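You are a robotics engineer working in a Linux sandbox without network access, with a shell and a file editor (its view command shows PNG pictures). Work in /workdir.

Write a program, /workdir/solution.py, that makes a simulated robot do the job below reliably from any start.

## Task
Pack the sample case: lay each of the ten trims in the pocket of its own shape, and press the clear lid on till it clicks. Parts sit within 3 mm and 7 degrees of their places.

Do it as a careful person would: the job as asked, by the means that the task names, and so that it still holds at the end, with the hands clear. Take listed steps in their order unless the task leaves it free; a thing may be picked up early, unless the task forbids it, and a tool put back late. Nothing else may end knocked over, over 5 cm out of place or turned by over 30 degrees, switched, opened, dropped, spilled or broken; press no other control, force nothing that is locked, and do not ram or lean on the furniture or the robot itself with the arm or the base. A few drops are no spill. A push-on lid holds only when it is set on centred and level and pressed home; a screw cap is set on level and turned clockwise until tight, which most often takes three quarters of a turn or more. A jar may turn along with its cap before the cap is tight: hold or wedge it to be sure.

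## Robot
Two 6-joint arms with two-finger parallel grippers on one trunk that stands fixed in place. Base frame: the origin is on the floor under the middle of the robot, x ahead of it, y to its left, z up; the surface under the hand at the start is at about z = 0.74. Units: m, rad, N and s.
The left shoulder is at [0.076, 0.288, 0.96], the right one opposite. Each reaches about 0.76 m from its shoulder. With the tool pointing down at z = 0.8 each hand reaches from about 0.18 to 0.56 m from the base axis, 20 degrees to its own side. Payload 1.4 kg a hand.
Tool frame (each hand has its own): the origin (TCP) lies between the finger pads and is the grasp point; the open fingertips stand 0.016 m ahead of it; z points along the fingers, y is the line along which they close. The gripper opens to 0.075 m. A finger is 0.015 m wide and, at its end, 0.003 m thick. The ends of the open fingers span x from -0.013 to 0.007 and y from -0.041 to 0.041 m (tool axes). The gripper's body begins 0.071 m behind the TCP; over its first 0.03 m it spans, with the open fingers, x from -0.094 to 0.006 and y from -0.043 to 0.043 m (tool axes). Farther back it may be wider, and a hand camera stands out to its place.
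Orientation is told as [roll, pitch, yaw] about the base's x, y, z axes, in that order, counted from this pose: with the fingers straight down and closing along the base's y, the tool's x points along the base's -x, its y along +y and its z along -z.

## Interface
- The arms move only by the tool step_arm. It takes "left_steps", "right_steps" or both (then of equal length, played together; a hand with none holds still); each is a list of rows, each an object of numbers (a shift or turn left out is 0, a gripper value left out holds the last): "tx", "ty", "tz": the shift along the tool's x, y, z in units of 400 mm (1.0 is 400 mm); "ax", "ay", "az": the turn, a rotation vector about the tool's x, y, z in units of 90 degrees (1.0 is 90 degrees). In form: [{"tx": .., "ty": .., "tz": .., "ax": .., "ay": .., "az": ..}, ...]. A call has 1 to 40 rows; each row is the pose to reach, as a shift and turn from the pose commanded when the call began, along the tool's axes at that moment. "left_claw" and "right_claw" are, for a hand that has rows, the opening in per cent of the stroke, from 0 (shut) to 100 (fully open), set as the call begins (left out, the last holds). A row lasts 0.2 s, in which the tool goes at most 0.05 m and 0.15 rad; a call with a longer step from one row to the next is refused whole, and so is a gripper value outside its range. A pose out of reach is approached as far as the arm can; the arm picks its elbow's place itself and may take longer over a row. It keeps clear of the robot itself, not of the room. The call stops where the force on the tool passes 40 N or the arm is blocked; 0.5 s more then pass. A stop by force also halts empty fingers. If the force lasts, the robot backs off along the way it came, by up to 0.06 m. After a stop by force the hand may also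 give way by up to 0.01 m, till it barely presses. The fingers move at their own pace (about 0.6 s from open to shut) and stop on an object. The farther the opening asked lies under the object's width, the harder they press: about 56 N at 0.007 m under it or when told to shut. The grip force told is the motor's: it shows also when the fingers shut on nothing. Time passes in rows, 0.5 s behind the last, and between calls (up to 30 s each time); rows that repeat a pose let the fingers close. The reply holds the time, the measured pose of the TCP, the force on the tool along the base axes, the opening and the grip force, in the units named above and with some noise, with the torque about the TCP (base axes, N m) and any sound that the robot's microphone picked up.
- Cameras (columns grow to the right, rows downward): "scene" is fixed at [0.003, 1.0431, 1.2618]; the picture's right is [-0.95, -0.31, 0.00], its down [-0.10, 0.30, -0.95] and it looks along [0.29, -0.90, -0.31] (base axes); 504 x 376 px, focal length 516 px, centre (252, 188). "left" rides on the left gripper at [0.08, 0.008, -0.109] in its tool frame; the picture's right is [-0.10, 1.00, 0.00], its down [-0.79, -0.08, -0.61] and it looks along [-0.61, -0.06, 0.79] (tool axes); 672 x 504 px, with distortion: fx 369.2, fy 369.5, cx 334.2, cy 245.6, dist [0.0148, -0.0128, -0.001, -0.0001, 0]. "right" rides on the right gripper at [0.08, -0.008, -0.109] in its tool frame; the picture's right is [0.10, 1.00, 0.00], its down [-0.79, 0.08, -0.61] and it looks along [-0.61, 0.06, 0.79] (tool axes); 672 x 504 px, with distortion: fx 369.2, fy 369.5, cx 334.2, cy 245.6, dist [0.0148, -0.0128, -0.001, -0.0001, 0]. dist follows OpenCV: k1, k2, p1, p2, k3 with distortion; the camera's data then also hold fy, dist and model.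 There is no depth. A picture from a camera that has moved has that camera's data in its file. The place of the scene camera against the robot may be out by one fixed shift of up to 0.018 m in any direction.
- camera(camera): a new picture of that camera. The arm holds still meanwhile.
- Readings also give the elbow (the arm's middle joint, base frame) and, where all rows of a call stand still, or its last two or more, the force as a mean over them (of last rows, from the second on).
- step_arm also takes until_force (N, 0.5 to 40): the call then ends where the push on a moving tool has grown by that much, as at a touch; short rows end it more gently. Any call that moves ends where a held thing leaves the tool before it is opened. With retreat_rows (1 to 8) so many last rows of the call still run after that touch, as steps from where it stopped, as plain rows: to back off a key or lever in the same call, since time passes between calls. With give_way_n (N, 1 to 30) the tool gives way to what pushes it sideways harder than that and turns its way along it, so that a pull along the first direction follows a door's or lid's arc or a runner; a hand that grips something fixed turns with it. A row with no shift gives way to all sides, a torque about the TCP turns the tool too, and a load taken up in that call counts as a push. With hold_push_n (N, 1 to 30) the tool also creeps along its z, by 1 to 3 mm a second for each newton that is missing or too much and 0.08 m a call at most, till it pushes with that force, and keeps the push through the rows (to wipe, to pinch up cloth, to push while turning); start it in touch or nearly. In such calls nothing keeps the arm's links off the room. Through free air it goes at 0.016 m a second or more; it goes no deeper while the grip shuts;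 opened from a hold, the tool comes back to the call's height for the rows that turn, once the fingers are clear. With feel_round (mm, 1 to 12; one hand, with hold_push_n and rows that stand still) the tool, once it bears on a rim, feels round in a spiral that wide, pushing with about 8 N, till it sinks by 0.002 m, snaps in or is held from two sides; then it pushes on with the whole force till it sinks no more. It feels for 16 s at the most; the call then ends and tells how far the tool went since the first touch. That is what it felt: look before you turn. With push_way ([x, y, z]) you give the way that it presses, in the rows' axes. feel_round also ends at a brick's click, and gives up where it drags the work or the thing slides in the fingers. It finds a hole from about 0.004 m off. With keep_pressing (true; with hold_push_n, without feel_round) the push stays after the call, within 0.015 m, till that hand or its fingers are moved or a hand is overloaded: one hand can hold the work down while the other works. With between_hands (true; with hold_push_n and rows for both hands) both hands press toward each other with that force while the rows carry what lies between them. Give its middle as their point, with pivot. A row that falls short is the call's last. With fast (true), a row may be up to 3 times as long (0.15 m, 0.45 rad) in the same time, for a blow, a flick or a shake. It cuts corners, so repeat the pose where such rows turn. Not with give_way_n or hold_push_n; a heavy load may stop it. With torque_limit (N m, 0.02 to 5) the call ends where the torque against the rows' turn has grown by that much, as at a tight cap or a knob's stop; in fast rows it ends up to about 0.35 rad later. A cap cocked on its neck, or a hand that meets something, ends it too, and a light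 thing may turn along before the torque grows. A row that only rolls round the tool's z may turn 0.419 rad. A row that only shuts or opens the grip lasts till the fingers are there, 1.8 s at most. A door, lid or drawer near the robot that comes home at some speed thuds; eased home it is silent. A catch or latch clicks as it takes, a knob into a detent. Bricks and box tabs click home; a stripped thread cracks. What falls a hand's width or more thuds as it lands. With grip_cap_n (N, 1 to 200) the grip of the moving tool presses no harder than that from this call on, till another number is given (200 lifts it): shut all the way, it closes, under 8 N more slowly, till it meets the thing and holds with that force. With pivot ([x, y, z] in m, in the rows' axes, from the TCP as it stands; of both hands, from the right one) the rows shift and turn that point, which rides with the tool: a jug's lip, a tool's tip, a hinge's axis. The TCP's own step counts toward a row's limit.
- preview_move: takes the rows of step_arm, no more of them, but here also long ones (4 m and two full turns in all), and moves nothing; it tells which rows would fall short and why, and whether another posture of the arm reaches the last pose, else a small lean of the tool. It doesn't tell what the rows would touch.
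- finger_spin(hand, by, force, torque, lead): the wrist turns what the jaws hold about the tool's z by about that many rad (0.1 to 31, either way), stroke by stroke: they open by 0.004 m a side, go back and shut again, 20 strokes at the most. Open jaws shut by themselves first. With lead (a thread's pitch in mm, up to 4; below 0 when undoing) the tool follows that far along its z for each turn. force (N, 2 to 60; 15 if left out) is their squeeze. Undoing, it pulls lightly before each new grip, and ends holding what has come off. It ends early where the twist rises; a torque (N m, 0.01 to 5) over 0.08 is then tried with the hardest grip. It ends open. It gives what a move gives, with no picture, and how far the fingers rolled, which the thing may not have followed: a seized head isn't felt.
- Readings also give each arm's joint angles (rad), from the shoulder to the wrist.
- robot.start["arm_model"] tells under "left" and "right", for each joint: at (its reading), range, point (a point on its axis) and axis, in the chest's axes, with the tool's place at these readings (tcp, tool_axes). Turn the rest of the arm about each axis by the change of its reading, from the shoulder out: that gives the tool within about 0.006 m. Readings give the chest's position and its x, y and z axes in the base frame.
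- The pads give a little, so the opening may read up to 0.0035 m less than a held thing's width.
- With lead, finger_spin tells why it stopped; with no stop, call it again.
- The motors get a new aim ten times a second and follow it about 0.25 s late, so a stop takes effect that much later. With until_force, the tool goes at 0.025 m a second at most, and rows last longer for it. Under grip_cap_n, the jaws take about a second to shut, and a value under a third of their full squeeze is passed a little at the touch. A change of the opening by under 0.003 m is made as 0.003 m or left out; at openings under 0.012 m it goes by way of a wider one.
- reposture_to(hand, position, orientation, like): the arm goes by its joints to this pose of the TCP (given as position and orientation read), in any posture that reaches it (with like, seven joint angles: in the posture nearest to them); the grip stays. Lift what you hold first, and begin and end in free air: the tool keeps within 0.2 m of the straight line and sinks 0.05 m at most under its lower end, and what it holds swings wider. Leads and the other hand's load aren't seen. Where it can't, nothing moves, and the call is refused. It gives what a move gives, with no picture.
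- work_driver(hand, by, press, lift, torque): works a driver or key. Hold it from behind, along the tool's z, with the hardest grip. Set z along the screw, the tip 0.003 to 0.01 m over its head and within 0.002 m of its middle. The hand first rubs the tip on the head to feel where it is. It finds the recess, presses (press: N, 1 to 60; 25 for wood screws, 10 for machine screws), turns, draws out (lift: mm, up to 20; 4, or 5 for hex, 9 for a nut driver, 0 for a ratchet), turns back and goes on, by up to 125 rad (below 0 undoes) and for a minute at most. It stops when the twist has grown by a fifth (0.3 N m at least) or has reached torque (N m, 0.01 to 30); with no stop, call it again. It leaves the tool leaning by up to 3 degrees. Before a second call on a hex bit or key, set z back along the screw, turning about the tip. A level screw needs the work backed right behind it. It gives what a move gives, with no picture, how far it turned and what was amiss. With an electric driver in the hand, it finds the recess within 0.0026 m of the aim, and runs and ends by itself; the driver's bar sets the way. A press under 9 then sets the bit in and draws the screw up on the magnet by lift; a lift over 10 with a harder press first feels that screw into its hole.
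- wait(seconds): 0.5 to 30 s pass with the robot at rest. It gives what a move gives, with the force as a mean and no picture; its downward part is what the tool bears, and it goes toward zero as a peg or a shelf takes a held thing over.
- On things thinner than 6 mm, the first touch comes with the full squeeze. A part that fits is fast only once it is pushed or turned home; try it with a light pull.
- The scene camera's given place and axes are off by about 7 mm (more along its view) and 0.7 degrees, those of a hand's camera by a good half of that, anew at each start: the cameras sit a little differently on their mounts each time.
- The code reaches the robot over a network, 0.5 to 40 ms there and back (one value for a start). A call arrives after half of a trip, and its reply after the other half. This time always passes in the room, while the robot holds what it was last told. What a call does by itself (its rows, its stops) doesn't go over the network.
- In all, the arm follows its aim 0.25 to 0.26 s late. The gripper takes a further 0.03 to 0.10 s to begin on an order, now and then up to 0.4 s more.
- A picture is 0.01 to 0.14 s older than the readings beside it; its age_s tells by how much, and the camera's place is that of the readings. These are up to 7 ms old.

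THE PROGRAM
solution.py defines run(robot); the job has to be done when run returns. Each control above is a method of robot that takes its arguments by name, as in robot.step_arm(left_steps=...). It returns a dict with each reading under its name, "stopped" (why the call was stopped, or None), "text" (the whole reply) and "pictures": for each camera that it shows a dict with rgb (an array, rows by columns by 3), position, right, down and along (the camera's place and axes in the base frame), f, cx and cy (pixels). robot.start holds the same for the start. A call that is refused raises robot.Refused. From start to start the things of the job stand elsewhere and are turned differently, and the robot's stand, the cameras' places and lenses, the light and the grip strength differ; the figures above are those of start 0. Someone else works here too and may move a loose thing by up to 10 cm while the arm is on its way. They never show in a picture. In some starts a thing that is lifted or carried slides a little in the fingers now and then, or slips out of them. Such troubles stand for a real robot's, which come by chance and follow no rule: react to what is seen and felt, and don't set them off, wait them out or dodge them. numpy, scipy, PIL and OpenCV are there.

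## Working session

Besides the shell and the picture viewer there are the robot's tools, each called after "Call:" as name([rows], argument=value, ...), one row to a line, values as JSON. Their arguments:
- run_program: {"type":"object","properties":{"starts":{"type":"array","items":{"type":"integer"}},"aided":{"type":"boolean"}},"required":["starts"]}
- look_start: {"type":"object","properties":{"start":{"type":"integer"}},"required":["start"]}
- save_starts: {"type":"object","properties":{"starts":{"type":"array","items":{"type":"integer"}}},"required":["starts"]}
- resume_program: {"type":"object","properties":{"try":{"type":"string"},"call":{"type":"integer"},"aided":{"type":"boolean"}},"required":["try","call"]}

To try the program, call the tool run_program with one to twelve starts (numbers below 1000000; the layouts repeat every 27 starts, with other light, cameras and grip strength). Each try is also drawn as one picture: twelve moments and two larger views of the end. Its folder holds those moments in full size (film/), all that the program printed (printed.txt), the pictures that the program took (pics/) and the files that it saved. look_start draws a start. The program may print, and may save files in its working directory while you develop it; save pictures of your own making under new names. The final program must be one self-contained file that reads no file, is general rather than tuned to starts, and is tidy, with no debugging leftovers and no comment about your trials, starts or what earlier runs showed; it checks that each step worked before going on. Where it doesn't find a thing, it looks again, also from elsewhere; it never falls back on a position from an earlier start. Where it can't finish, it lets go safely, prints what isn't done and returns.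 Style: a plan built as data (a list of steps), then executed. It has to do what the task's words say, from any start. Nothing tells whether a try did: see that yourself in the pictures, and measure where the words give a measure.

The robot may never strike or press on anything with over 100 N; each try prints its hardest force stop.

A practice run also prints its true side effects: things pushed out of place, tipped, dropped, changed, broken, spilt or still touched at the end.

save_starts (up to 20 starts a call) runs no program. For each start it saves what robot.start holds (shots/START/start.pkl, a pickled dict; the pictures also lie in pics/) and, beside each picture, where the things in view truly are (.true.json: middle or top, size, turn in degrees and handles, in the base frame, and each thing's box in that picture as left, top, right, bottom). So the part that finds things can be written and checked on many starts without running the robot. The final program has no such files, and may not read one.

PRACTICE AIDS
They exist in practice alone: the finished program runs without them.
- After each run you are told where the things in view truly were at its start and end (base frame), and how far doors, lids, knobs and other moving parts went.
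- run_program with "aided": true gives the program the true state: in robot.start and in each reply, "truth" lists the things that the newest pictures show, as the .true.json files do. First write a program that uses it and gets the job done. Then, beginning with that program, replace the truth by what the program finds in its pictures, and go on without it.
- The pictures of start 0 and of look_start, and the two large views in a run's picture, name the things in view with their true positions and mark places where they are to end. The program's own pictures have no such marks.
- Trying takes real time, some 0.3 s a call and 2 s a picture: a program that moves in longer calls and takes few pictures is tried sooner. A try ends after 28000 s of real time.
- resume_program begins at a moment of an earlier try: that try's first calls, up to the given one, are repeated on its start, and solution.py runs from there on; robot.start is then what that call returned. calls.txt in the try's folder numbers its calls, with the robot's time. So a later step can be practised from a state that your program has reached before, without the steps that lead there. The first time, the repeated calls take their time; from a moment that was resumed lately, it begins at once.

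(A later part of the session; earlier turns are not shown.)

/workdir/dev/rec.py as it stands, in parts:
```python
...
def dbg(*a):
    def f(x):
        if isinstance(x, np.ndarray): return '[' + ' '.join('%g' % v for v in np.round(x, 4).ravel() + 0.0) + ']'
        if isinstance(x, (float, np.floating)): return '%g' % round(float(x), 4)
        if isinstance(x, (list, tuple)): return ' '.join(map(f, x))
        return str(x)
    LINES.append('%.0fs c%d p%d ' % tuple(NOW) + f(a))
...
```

View /workdir/out/m.png

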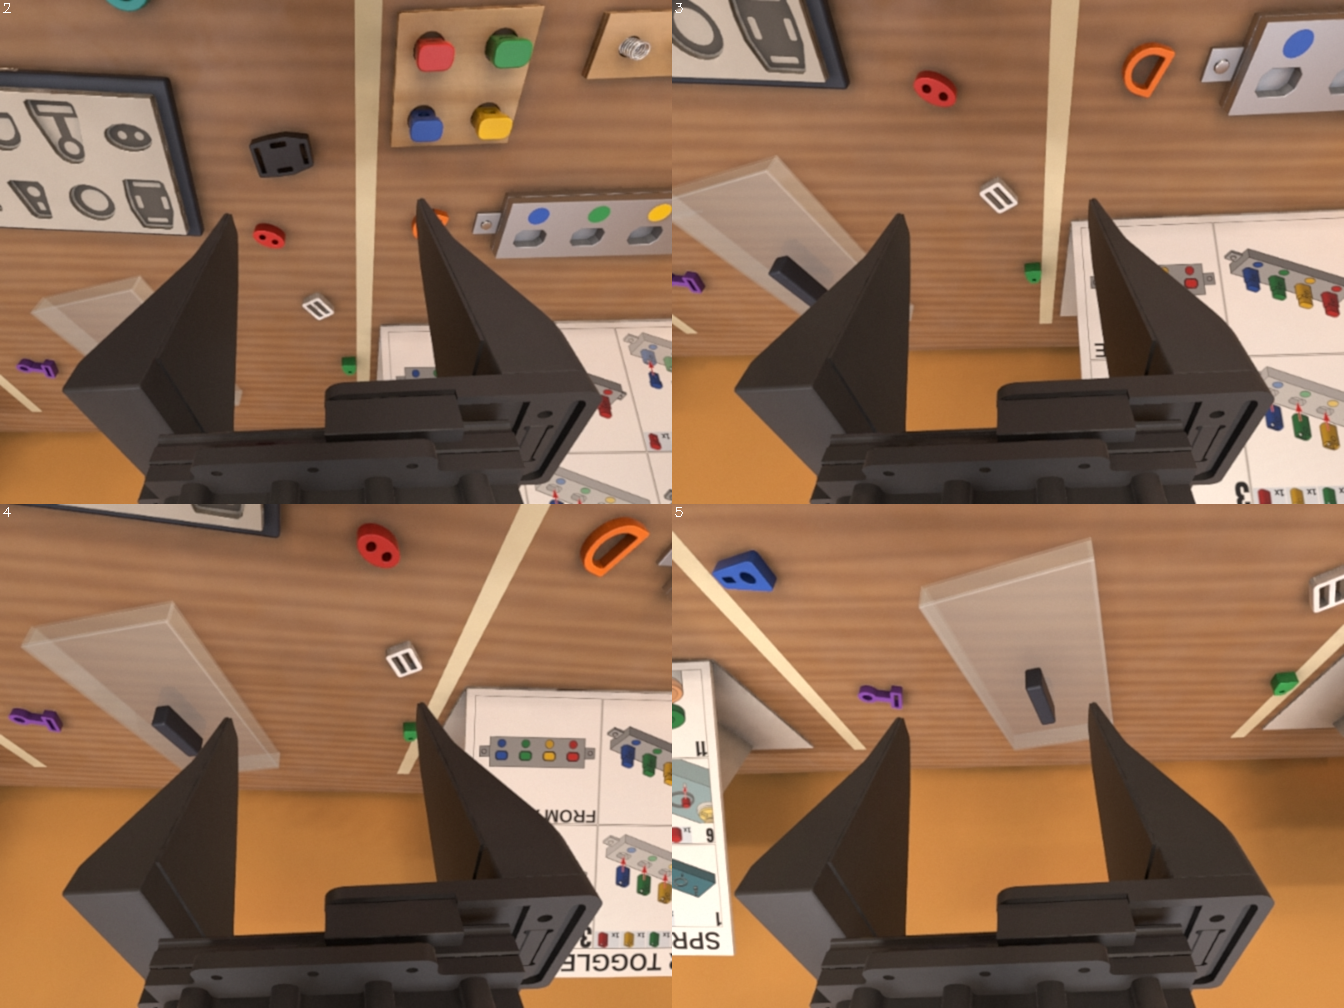

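```bash
cd /workdir && grep "round ring\|FAILED\|MOVE lid" runs/031_start32/dbg.txt | grep -v seated | cut -c1-140; for r in runs/031_start*; do PYTHONPATH=$PYTHONPATH:dev python - $r <<'EOF'
import sys,re
L=open(sys.argv[1]+'/dbg.txt').read().split('\n')
print(sys.argv[1][-8:], ' | '.join(re.sub(r'.*MOVE (\w+)[\w -]*? (l|r)\w+ (-?\d+) (.*) ([\d.-]+)$',lambda m:'%s %s%s %s %.1f'%(m[1][:5],m[2],m[3],m[4].replace(' firm','F').replace(' loose','L').replace(' relay','r').replace(' direct','d'),float(m[5])),l) if 'MOVE' in l else '!' for l in L if 'MOVE' in l or 'SETBACK' in l))
EOF
done
```

```text
116s c91 p26 found half-round ring 0.8933 [0.4111 0.1933 0.7398] 93 0.0004
116s c91 p26 found round ring 0.8854 [0.1966 -0.1954 0.7396] 7 0.0029
116s c91 p26 FAILED lay the round ring in its pocket the round ring cannot be reached
162s c102 p28 found round ring 0.8103 [0.1965 -0.1942 0.7399] 7 0.0004
342s c229 p54 MOVE half-round ring left 0 90 firm direct 0.0002
350s c234 p55   refit half-round ring 0.93 0.93 1 [-1.3 -3.1 0 -0.5 -1.2 -2.4]
354s c237 p56   refit half-round ring 0.94 0.94 1 [-0.3 0.9 -0.2 -1.7 -0.2 0.5]
686s c474 p102 FAILED press the lid on not every trim is in its pocket
686s c474 p102 MOVE lid right 46 90 firm relay 1.5739
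723s c500 p106 FAILED lay the round ring in its pocket the round ring cannot be reached
794s c530 p112 FAILED press the lid on not every trim is in its pocket
800s c533 p113 found round ring 0.7306 [0.1958 -0.1943 0.7398] 7 0.0009
800s c533 p113 FAILED lay the round ring in its pocket the round ring cannot be reached
865s c561 p119 FAILED press the lid on not every trim is in its pocket
873s c567 p121 found round ring 0.8054 [0.1968 -0.1939 0.7398] 0 0.0005
873s c567 p121 MOVE round ring right -24 90 firm direct 3.0737
891s c570 p122   refit round ring 0.98 0.98 1 [-0.2 0.7 -0.1 -0.2 -0.2 6.3]
896s c573 p123   refit round ring 0.78 0.55 1 [0.5 0.1 -0.3 0.3 -0.9 -25.6]
982s c628 p134 MOVE lid left 0 90 firm direct 0.0252
1_start1 trian r-12 151Fd 1.1 | ! | trian r-12 151Fd 0.9 | oval l-12 150Lr 3.8 | oval l-12 90Fd 0.2 | round r0 0Fd 0.2 | wedge r10 90Fd 0.1 | strap l0 0Fd 0.1 | strap r10 90Fd 0.2 | bell l35 0Fr 3.5 | bell l10 0Fd 0.1 | strap r20 90Fd 0.6 | half l28 0Fd 1.7 | ladde r41 90Fr 4.1 | ladde r0 0Fd 0.0 | lid r56 75Lr 7.0 | lid r10 90Fd 0.2
_start11 half l0 90Fd 0.0 | trian r0 90Fd 0.0 | wedge r10 90Fd 0.1 | oval l0 90Fd 0.1 | round r-12 0Fd 0.5 | strap l0 0Fd 0.4 | strap r28 90Fd 1.1 | ladde r51 120Lr 5.9 | ! | ladde r51 90Fr 4.8 | ladde r0 0Fd 0.0 | strap l46 drag 3.6 | strap l51 135Lr 7.0 | ! | strap r0 90Fd 0.0 | bell l56 drag 4.5 | ! | bell l51 drag 4.1 | bell l51 drag 3.3 | bell l51 drag 2.9 | bell l51 0Fr 6.1 | ! | bell l51 0Fr 7.3 | bell l20 0Fd 0.8 | lid l41 105Lr 6.4 | ! | lid l46 90Fr 5.1 | lid l10 90Fd 0.4
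_start24 round l-12 30Fd 1.4 | ! | round l0 0Fd 0.0 | bell l0 0Fd 0.3 | oval l0 90Fd 0.0 | strap l0 90Fd 0.3 | trian l0 29Fd 0.3 | half l0 90Fd 0.1 | wedge r28 90Fd 1.7 | ladde r28 0Fr 3.4 | ladde r10 0Fd 0.1 | strap l41 150Lr 5.1 | strap l0 90Fd 0.0 | strap r51 drag 3.6 | strap r51 135Lr 7.2 | ! | strap l51 drag 3.2 | strap l51 90Fr 5.4 | strap l10 90Fd 0.2 | lid l51 90Fr 5.0 | lid l10 90Fd 0.1
_start31 oval l-12 0Fd 0.6 | strap l-12 0Fd 0.2 | strap l-12 90Fd 0.3 | round r-12 0Fd 0.6 | trian r0 90Fd 0.3 | ! | trian r0 90Fd 0.2 | strap l10 90Fd 0.1 | half l20 90Fr 2.9 | half l0 90Fd 0.0 | bell l20 0Fd 0.7 | ladde r35 0Fr 3.9 | ladde r0 0Fd 0.0 | wedge l46 drag 3.1 | wedge l40 drag 2.9 | wedge l40 drag 2.8 | wedge l41 90Fr 4.8 | ! | wedge l41 105Lr 5.7 | ! | wedge l41 105Lr 5.8 | ! | wedge l41 105Lr 5.8 | ! | wedge l41 90Fr 4.8 | wedge l0 90Fd 0.0 | lid r51 90Fr 4.8 | lid r10 90Fd 0.1
_start32 wedge l-12 90Fd 0.2 | strap l0 0Fd 0.1 | trian r0 29Fd 0.3 | oval l-12 90Fd 0.2 | half l0 90Fd 0.0 | strap l0 90Fd 0.0 | ladde r20 90Fd 0.8 | strap r41 0Fr 4.2 | strap r0 90Fd 0.1 | bell l41 0Fr 4.5 | bell l0 0Fd 0.0 | lid r46 90Fr 1.6 | round r-24 90Fd 3.1 | lid l0 90Fd 0.0
_start39 oval l-24 90Fd 0.8 | strap l0 90Fd 0.4 | wedge l-24 150Lr 4.5 | ! | wedge l0 90Fd 0.0 | trian l0 29Fd 0.3 | bell l35 90Fd 2.0 | half l0 90Fd 0.0 | round r-12 0Fd 0.5 | strap r0 90Fd 0.1 | strap r28 90Fd 1.2 | ladde r51 135Lr 5.8 | ladde r0 0Fd 0.3 | lid l20 90Fd 0.5
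_start42 round l-12 30Fd 0.9 | strap l0 0Fd 0.0 | trian l0 90Fd 0.0 | ladde r10 0Fd 0.1 | oval l0 90Fd 0.0 | half l0 90Fd 0.3 | wedge r28 90Fd 1.2 | strap l35 90Fd 1.7 | strap r56 drag 3.8 | strap r51 135Lr 6.7 | ! | strap r51 120Lr 6.7 | ! | strap r51 120Lr 6.6 | strap l20 90Fd 0.8 | lid l51 90Fr 3.1
_start43 round l-12 90Fd 2.2 | bell l0 0Fd 0.0 | trian r10 90Fd 0.1 | wedge r28 90Fd 1.1 | half l-12 0Fd 0.6 | strap r28 90Fd 1.7 | strap l35 90Fd 2.1 | oval l35 90Fr 4.1 | ! | oval l35 0Fr 4.5 | oval l-12 0Fd 0.5 | strap r41 135Lr 5.2 | ! | strap r41 120Lr 5.2 | ! | strap r35 90Fd 2.7 | ladde r51 45Lr 7.6 | ! | ladde r51 45Lr 8.6 | ! | ladde r51 drag 3.1 | ladde r51 60Lr 6.5 | ! | ladde r51 30Lr 6.6 | ladde r10 90Fd 0.6 | lid l0 90Fd 0.1
_start49 strap r-12 90Fd 1.2 | bell r0 90Fd 0.6 | trian r0 90Fd 0.0 | strap l0 0Fd 0.0 | oval l0 0Fd 0.3 | half l10 90Fd 0.4 | ladde r35 0Fr 4.5 | ladde r-12 0Fd 0.2 | wedge r41 45Lr 6.7 | wedge r10 90Fd 0.1 | strap l51 0Fr 5.2 | strap l10 90Fd 0.3 | round r46 drag 3.5 | round r40 drag 3.1 | round r41 120Fr 6.9 | round l0 0Fd 0.0 | lid r0 90Fd 0.1
```

```bash
cd /workdir && cat > dev/sb.py <<'EOF'
# sb.py RUN [pattern] : the lines of each move that ended in a setback
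import sys,re
for run in sys.argv[1].split(','):
    L=[l for l in open(f'/workdir/runs/{run}/dbg.txt').read().split('\n') if not re.search('  case |sync|press 0|FAILED',l)]
    for i,l in enumerate(L):
        if 'SETBACK' in l and (len(sys.argv)<3 or re.search(sys.argv[2],l)):
            j=max(k for k in range(i) if 'MOVE' in L[k]);print('--',run);print('\n'.join(x[:135] for x in L[j:i+1]))
EOF
python dev/sb.py 031_start11,031_start39,031_start43,031_start24,031_start31 "left the tool|not gripped" | grep -v landed
```

```text
-- 031_start11
493s c344 p78 MOVE ladder lock right 51 120 loose relay 5.9226
499s c347 p79   refit ladder lock 0.97 0.97 1 [-2.5 -1.5 -0.4 -3 0.9 -0.7]
504s c350 p80   refit ladder lock 0.85 0.06 1 [-1.5 0.4 -0.2 -2.5 -4 -7.3]
514s c356 p80   gripped 0.0383 0.046 52.2
516s c360 p80 SETBACK stopped in row 4 (right hand): the held thing left the tool; the commanded pose is now the measured one
-- 031_start11
634s c448 p94 MOVE strap slider left 51 135 loose relay 7.0439
639s c451 p95   refit strap slider 0.97 0.97 1 [-1.8 -3.7 1 -5.7 4.6 -7.2]
644s c454 p96   refit strap slider 0.83 0.38 1 [-0.4 0.5 -0.5 1.5 0.7 -10.8]
662s c464 p96   gripped 0.0365 0.0378 52.5
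670s c471 p97   held 0.76 0.59 0.95 [-0.4 -0.1 -0.2 -1.4 -10.5 2.3]
673s c473 p97 SETBACK stopped in row 14 (left hand): the held thing left the tool; the commanded pose is now the measured one
-- 031_start11
985s c696 p136 MOVE lid left 41 105 loose relay 6.3843
998s c699 p137   refit lid 0.95 0.95 0.73 [0 0.7 -0.4 -2 0.6 -1.2]
1003s c702 p138   refit lid 0.96 0.96 0.74 [0 0 -0.3 -0.8 1.3 -0.8]
1015s c708 p138   gripped 0.0151 0.0196 51.4
1018s c712 p138 SETBACK stopped in row 4 (left hand): the held thing left the tool; the commanded pose is now the measured one
-- 031_start39
208s c149 p38 MOVE wedge cord lock left -24 150 loose relay 4.5372
214s c152 p39   refit wedge cord lock 0.93 0.93 1 [0.5 -0.6 -0.1 0 0.1 -10.8]
218s c155 p40   refit wedge cord lock 0.79 0.59 1 [-0.6 -0.1 0.1 0.1 0.4 -2.8]
224s c159 p40   gripped 0.0241 0.0313 53
232s c166 p41   held 0.27 0.09 0.73 [-0.8 -1.3 -0.1 0.8 -1.9 1.6]
232s c166 p41   held again True 0.62 0.42 [8.8 -1.5 0.2 57.7 -20.2 -2018]
239s c170 p41 SETBACK stopped in row 12 (left hand): the held thing left the tool; the commanded pose is now the measured one
-- 031_start43
427s c317 p68 MOVE oval cord lock left 35 90 firm relay 4.1262
436s c320 p69   refit oval cord lock 0.99 0.99 1 [-0.8 0.4 -0.1 0.7 -0.4 11]
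445s c325 p70   refit oval cord lock 0.86 0.14 1 [-0.4 0.1 -0.3 0.1 -3.1 -6.4]
450s c329 p70   gripped 0.0174 0.019 54.1
452s c331 p70 SETBACK stopped in row 5 (left hand): the held thing left the tool; the commanded pose is now the measured one
-- 031_start43
579s c418 p83 MOVE strap slider right 41 120 loose relay 5.2359
582s c421 p84   refit strap slider 0.97 0.93 1 [-0.6 0.2 0.1 -3.2 4.1 -5]
587s c424 p85   refit strap slider 0.92 0.02 1 [0.2 1 -0.2 1.5 -6.2 2.4]
593s c428 p85   gripped 0.0221 0.0344 54
594s c430 p85 SETBACK the strap slider was not gripped
-- 031_start24
668s c458 p92 MOVE strap hook right 51 135 loose relay 7.2056
673s c461 p93   refit strap hook 0.89 0.89 1 [-0.8 -1.8 0.9 -5.8 -2.4 -4.9]
682s c466 p94   refit strap hook 0.91 0.54 1 [-2.2 -1.8 -0.6 -3.7 0.1 1.2]
701s c476 p94   gripped 0 0.0444 44.1
702s c478 p94 SETBACK the strap hook was not gripped
-- 031_start31
312s c218 p54 MOVE triangle ring right 0 90 firm direct 0.3138
316s c221 p55   refit triangle ring 0.99 0.99 1 [-0.1 -0.2 -0.2 -0.5 2.7 0.9]
321s c224 p56   refit triangle ring 0.99 0.99 1 [0 -0.4 0.3 -0.5 4.4 2.9]
330s c230 p56   gripped 0 0.0311 41.4
332s c232 p56 SETBACK the triangle ring was not gripped
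```

```bash
cd /workdir && python dev/sb.py 031_start11,031_start42,031_start43 "does not get"; python dev/sb.py 031_start31 "not where" | grep -v landed
```

```text
-- 031_start11
816s c582 p116 MOVE bell cord end left 51 0 firm relay 6.1494
822s c585 p117   refit bell cord end 0.92 0.88 1 [2.3 -2.4 -0.2 -1.9 2 -13.2]
826s c587 p117   landed [1.1 0.7 1.6] dq [2 2 -10 6 -1 1] lag [-8 28 -12 -24 15 14]
826s c588 p118   refit bell cord end 0.67 0.01 1 [-0.2 -0.4 0 -0.4 -0.5 19.8]
830s c590 p118   landed [-1.3 -1 -3.3] dq [-1 7 -6 5 -1 1] lag [-6 22 -7 -28 15 14]
834s c592 p118   landed [3.1 -3.3 7.5] dq [-3 -5 -10 -3 3 -3] lag [-4 30 0 -22 12 17]
839s c594 p118   landed [-3.8 0.2 -5.3] dq [0 2 6 9 -4 1] lag [-6 25 -12 -33 17 15]
843s c596 p118   landed [1.1 -2.2 2.8] dq [-2 -4 4 -10 4 -1] lag [-3 31 -13 -18 12 16]
843s c596 p118 SETBACK the hand does not get down to the bell cord end
-- 031_start42
530s c385 p83 MOVE strap hook right 51 135 loose relay 6.6686
538s c390 p84   refit strap hook 0.93 0.93 0.91 [0.1 -0.7 0 4.7 -1.6 1.9]
542s c392 p84   landed [0.9 1.3 2.8] dq [1 0 -9 4 -3 -4] lag [6 27 -10 -23 -9 -11]
542s c393 p85   refit strap hook 0.8 0.48 1 [1.7 1.8 0.7 3 0 -8.3]
547s c395 p85   landed [1.3 0.1 2.9] dq [-1 -6 7 -9 0 0] lag [7 33 -18 -13 -9 -12]
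551s c397 p85   landed [-0.5 -0.1 -1.4] dq [0 3 -2 3 -3 0] lag [6 28 -13 -21 -6 -12]
555s c399 p85   landed [2.1 1.4 4.4] dq [1 -3 -6 -3 -3 -3] lag [5 32 -8 -16 -4 -9]
560s c401 p85   landed [0.9 0.8 3.2] dq [0 -6 3 -4 0 0] lag [6 36 -14 -13 -6 -11]
560s c401 p85 SETBACK the hand does not get down to the strap hook
-- 031_start43
537s c395 p81 MOVE strap slider right 41 135 loose relay 5.1921
555s c405 p82   refit strap slider 0.97 0.97 1 [0.6 -0.2 -0.5 -0.6 0.6 -2.6]
559s c407 p82   landed [-0.2 0.5 1.7] dq [1 -7 8 -6 -5 0] lag [5 31 11 -10 -8 -10]
559s c408 p83   refit strap slider 0.88 0.01 1 [-0.1 -0.3 -0.4 2.2 -5.6 5]
564s c410 p83   landed [-3.2 -1.4 -2.7] dq [0 -2 9 5 -2 -5] lag [5 31 4 -16 -7 -5]
568s c412 p83   landed [-0.8 0.1 -2.1] dq [-1 5 -3 3 6 1] lag [6 26 11 -17 -14 -9]
573s c414 p83   landed [1.5 1 3.1] dq [0 -4 -1 -3 -2 -1] lag [5 32 11 -12 -9 -7]
577s c416 p83   landed [-3 0.8 -3] dq [3 1 6 2 -3 -1] lag [3 29 5 -15 -6 -6]
577s c416 p83 SETBACK the hand does not get down to the strap slider
-- 031_start43
640s c471 p94 MOVE ladder lock right 51 45 loose relay 7.6037
645s c474 p95   refit ladder lock 0.97 0.97 1 [1 -0.8 -0.2 -0.8 -2.3 -3.2]
650s c476 p95   landed [2.6 2.1 7.8] dq [1 -2 -19 7 -6 -1] lag [4 31 -1 -20 -7 -9]
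654s c478 p95   landed [-1.7 0.5 -3.8] dq [1 4 3 0 -1 -1] lag [4 26 -7 -19 -7 -8]
654s c479 p96   refit ladder lock 0.85 0.05 1 [-0.7 0.1 -0.5 -4.4 2.5 32.7]
658s c481 p96   landed [2.2 2.4 5.8] dq [0 -3 -8 -3 1 -1] lag [4 32 2 -16 -8 -8]
663s c483 p96   landed [-2.1 0.1 -3.3] dq [0 7 -10 14 1 4] lag [4 23 8 -31 -9 -12]
667s c485 p96   landed [3 3.5 6.5] dq [1 -1 -13 -6 -1 -1] lag [3 27 15 -18 -7 -9]
671s c487 p96   landed [-0.9 -0.4 -3.1] dq [-1 1 9 -7 1 -3] lag [4 26 -5 -14 -8 -7]
671s c487 p96 SETBACK the hand does not get down to the ladder lock
-- 031_start43
673s c489 p96 MOVE ladder lock right 51 45 loose relay 8.6157
676s c492 p97   refit ladder lock 0.97 0.97 1 [-0.1 -0.4 0.5 1.5 -1.3 -27.8]
680s c494 p97   landed [4.3 2 8.7] dq [-1 -3 -15 -5 2 1] lag [5 30 13 -14 -11 -10]
685s c496 p97   landed [-3.7 -0.6 -6.6] dq [0 9 -4 15 0 -2] lag [5 21 9 -30 -11 -8]
689s c498 p97   landed [3.8 1.5 8.5] dq [-1 -9 -1 -12 0 0] lag [6 35 6 -10 -11 -9]
689s c498 p97 SETBACK the hand does not get over the ladder lock
-- 031_start43
723s c519 p100 MOVE ladder lock right 51 60 loose relay 6.4607
728s c522 p101   refit ladder lock 0.98 0.98 1 [1.4 1.5 -0.1 0.9 -2.8 -5.2]
733s c524 p101   landed [-1.7 -0.6 -4.7] dq [-1 9 -7 10 4 5] lag [6 20 -2 -30 -14 -13]
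737s c526 p101   landed [0.6 2.8 3.3] dq [3 -5 2 -7 -7 -4] lag [2 26 -5 -21 -7 -8]
737s c527 p102   refit ladder lock 0.84 0.13 1 [0.1 -1.1 0.3 -3.9 1.1 8.4]
741s c529 p102   landed [0.8 -0.2 1.2] dq [-1 -2 2 -3 -4 0] lag [5 26 -5 -22 -6 -10]
746s c531 p102   landed [-1.5 0.3 -2.4] dq [0 5 -6 9 3 2] lag [5 20 1 -33 -11 -12]
750s c533 p102   landed [1 2.3 5] dq [1 -12 12 -15 1 3] lag [3 34 -14 -13 -11 -14]
754s c535 p102   landed [3 2.3 5.6] dq [1 -4 -5 -9 -4 -4] lag [3 32 -3 -11 -7 -8]
754s c535 p102 SETBACK the hand does not get down to the ladder lock
-- 031_start31
689s c499 p104 MOVE wedge cord lock left 41 90 firm relay 4.8312
695s c502 p105   refit wedge cord lock 0.76 0.76 1 [2.2 0.1 -1.1 -0.2 0 -4.7]
700s c505 p106   refit wedge cord lock 0.6 0.16 1 [0.5 0.2 -0.9 -0.6 -0.2 6.1]
700s c505 p106 SETBACK the wedge cord lock is not where it was
-- 031_start31
704s c510 p107 MOVE wedge cord lock left 41 105 loose relay 5.7401
709s c513 p108   refit wedge cord lock 0.74 0.74 1 [-0.6 1.2 -0.6 -0.4 -2 -5.3]
713s c516 p109   refit wedge cord lock 0.47 0.05 1 [2.3 0.7 -0.8 -1 -3.3 -3.4]
713s c516 p109 SETBACK the wedge cord lock is not where it was
-- 031_start31
718s c521 p110 MOVE wedge cord lock left 41 105 loose relay 5.7549
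723s c524 p111   refit wedge cord lock 0.74 0.74 1 [-0.5 0.3 -0.7 -0.4 -0.1 -5.3]
736s c531 p112   refit wedge cord lock 0.52 0.13 1 [0.2 -0.5 -0.9 2.1 -2.3 0.2]
736s c531 p112 SETBACK the wedge cord lock is not where it was
-- 031_start31
742s c536 p113 MOVE wedge cord lock left 41 105 loose relay 5.758
746s c539 p114   refit wedge cord lock 0.7 0.7 1 [-0.4 0.6 -0.5 0.2 -1.8 -4]
751s c542 p115   refit wedge cord lock 0.56 0.15 1 [0.3 0.1 -0.9 2.4 -0.3 -0.7]
751s c542 p115 SETBACK the wedge cord lock is not where it was
```

```bash
cd /workdir; wc -l src/*.py; cat dev/build.sh
```

```text
   178 src/arm.py
   111 src/bench.py
    69 src/calib.py
    49 src/exp_base.py
   158 src/find.py
   170 src/geom.py
   604 src/job.py
   229 src/models.py
   106 src/motion.py
   232 src/plan.py
    84 src/shapes.py
   179 src/view.py
  2169 total
#!/bin/sh
cd /workdir/src
cat geom.py shapes.py view.py models.py find.py arm.py calib.py bench.py plan.py motion.py job.py "$@" ../dev/rec.py > ../solution.py
python -m py_compile ../solution.py && echo built
```

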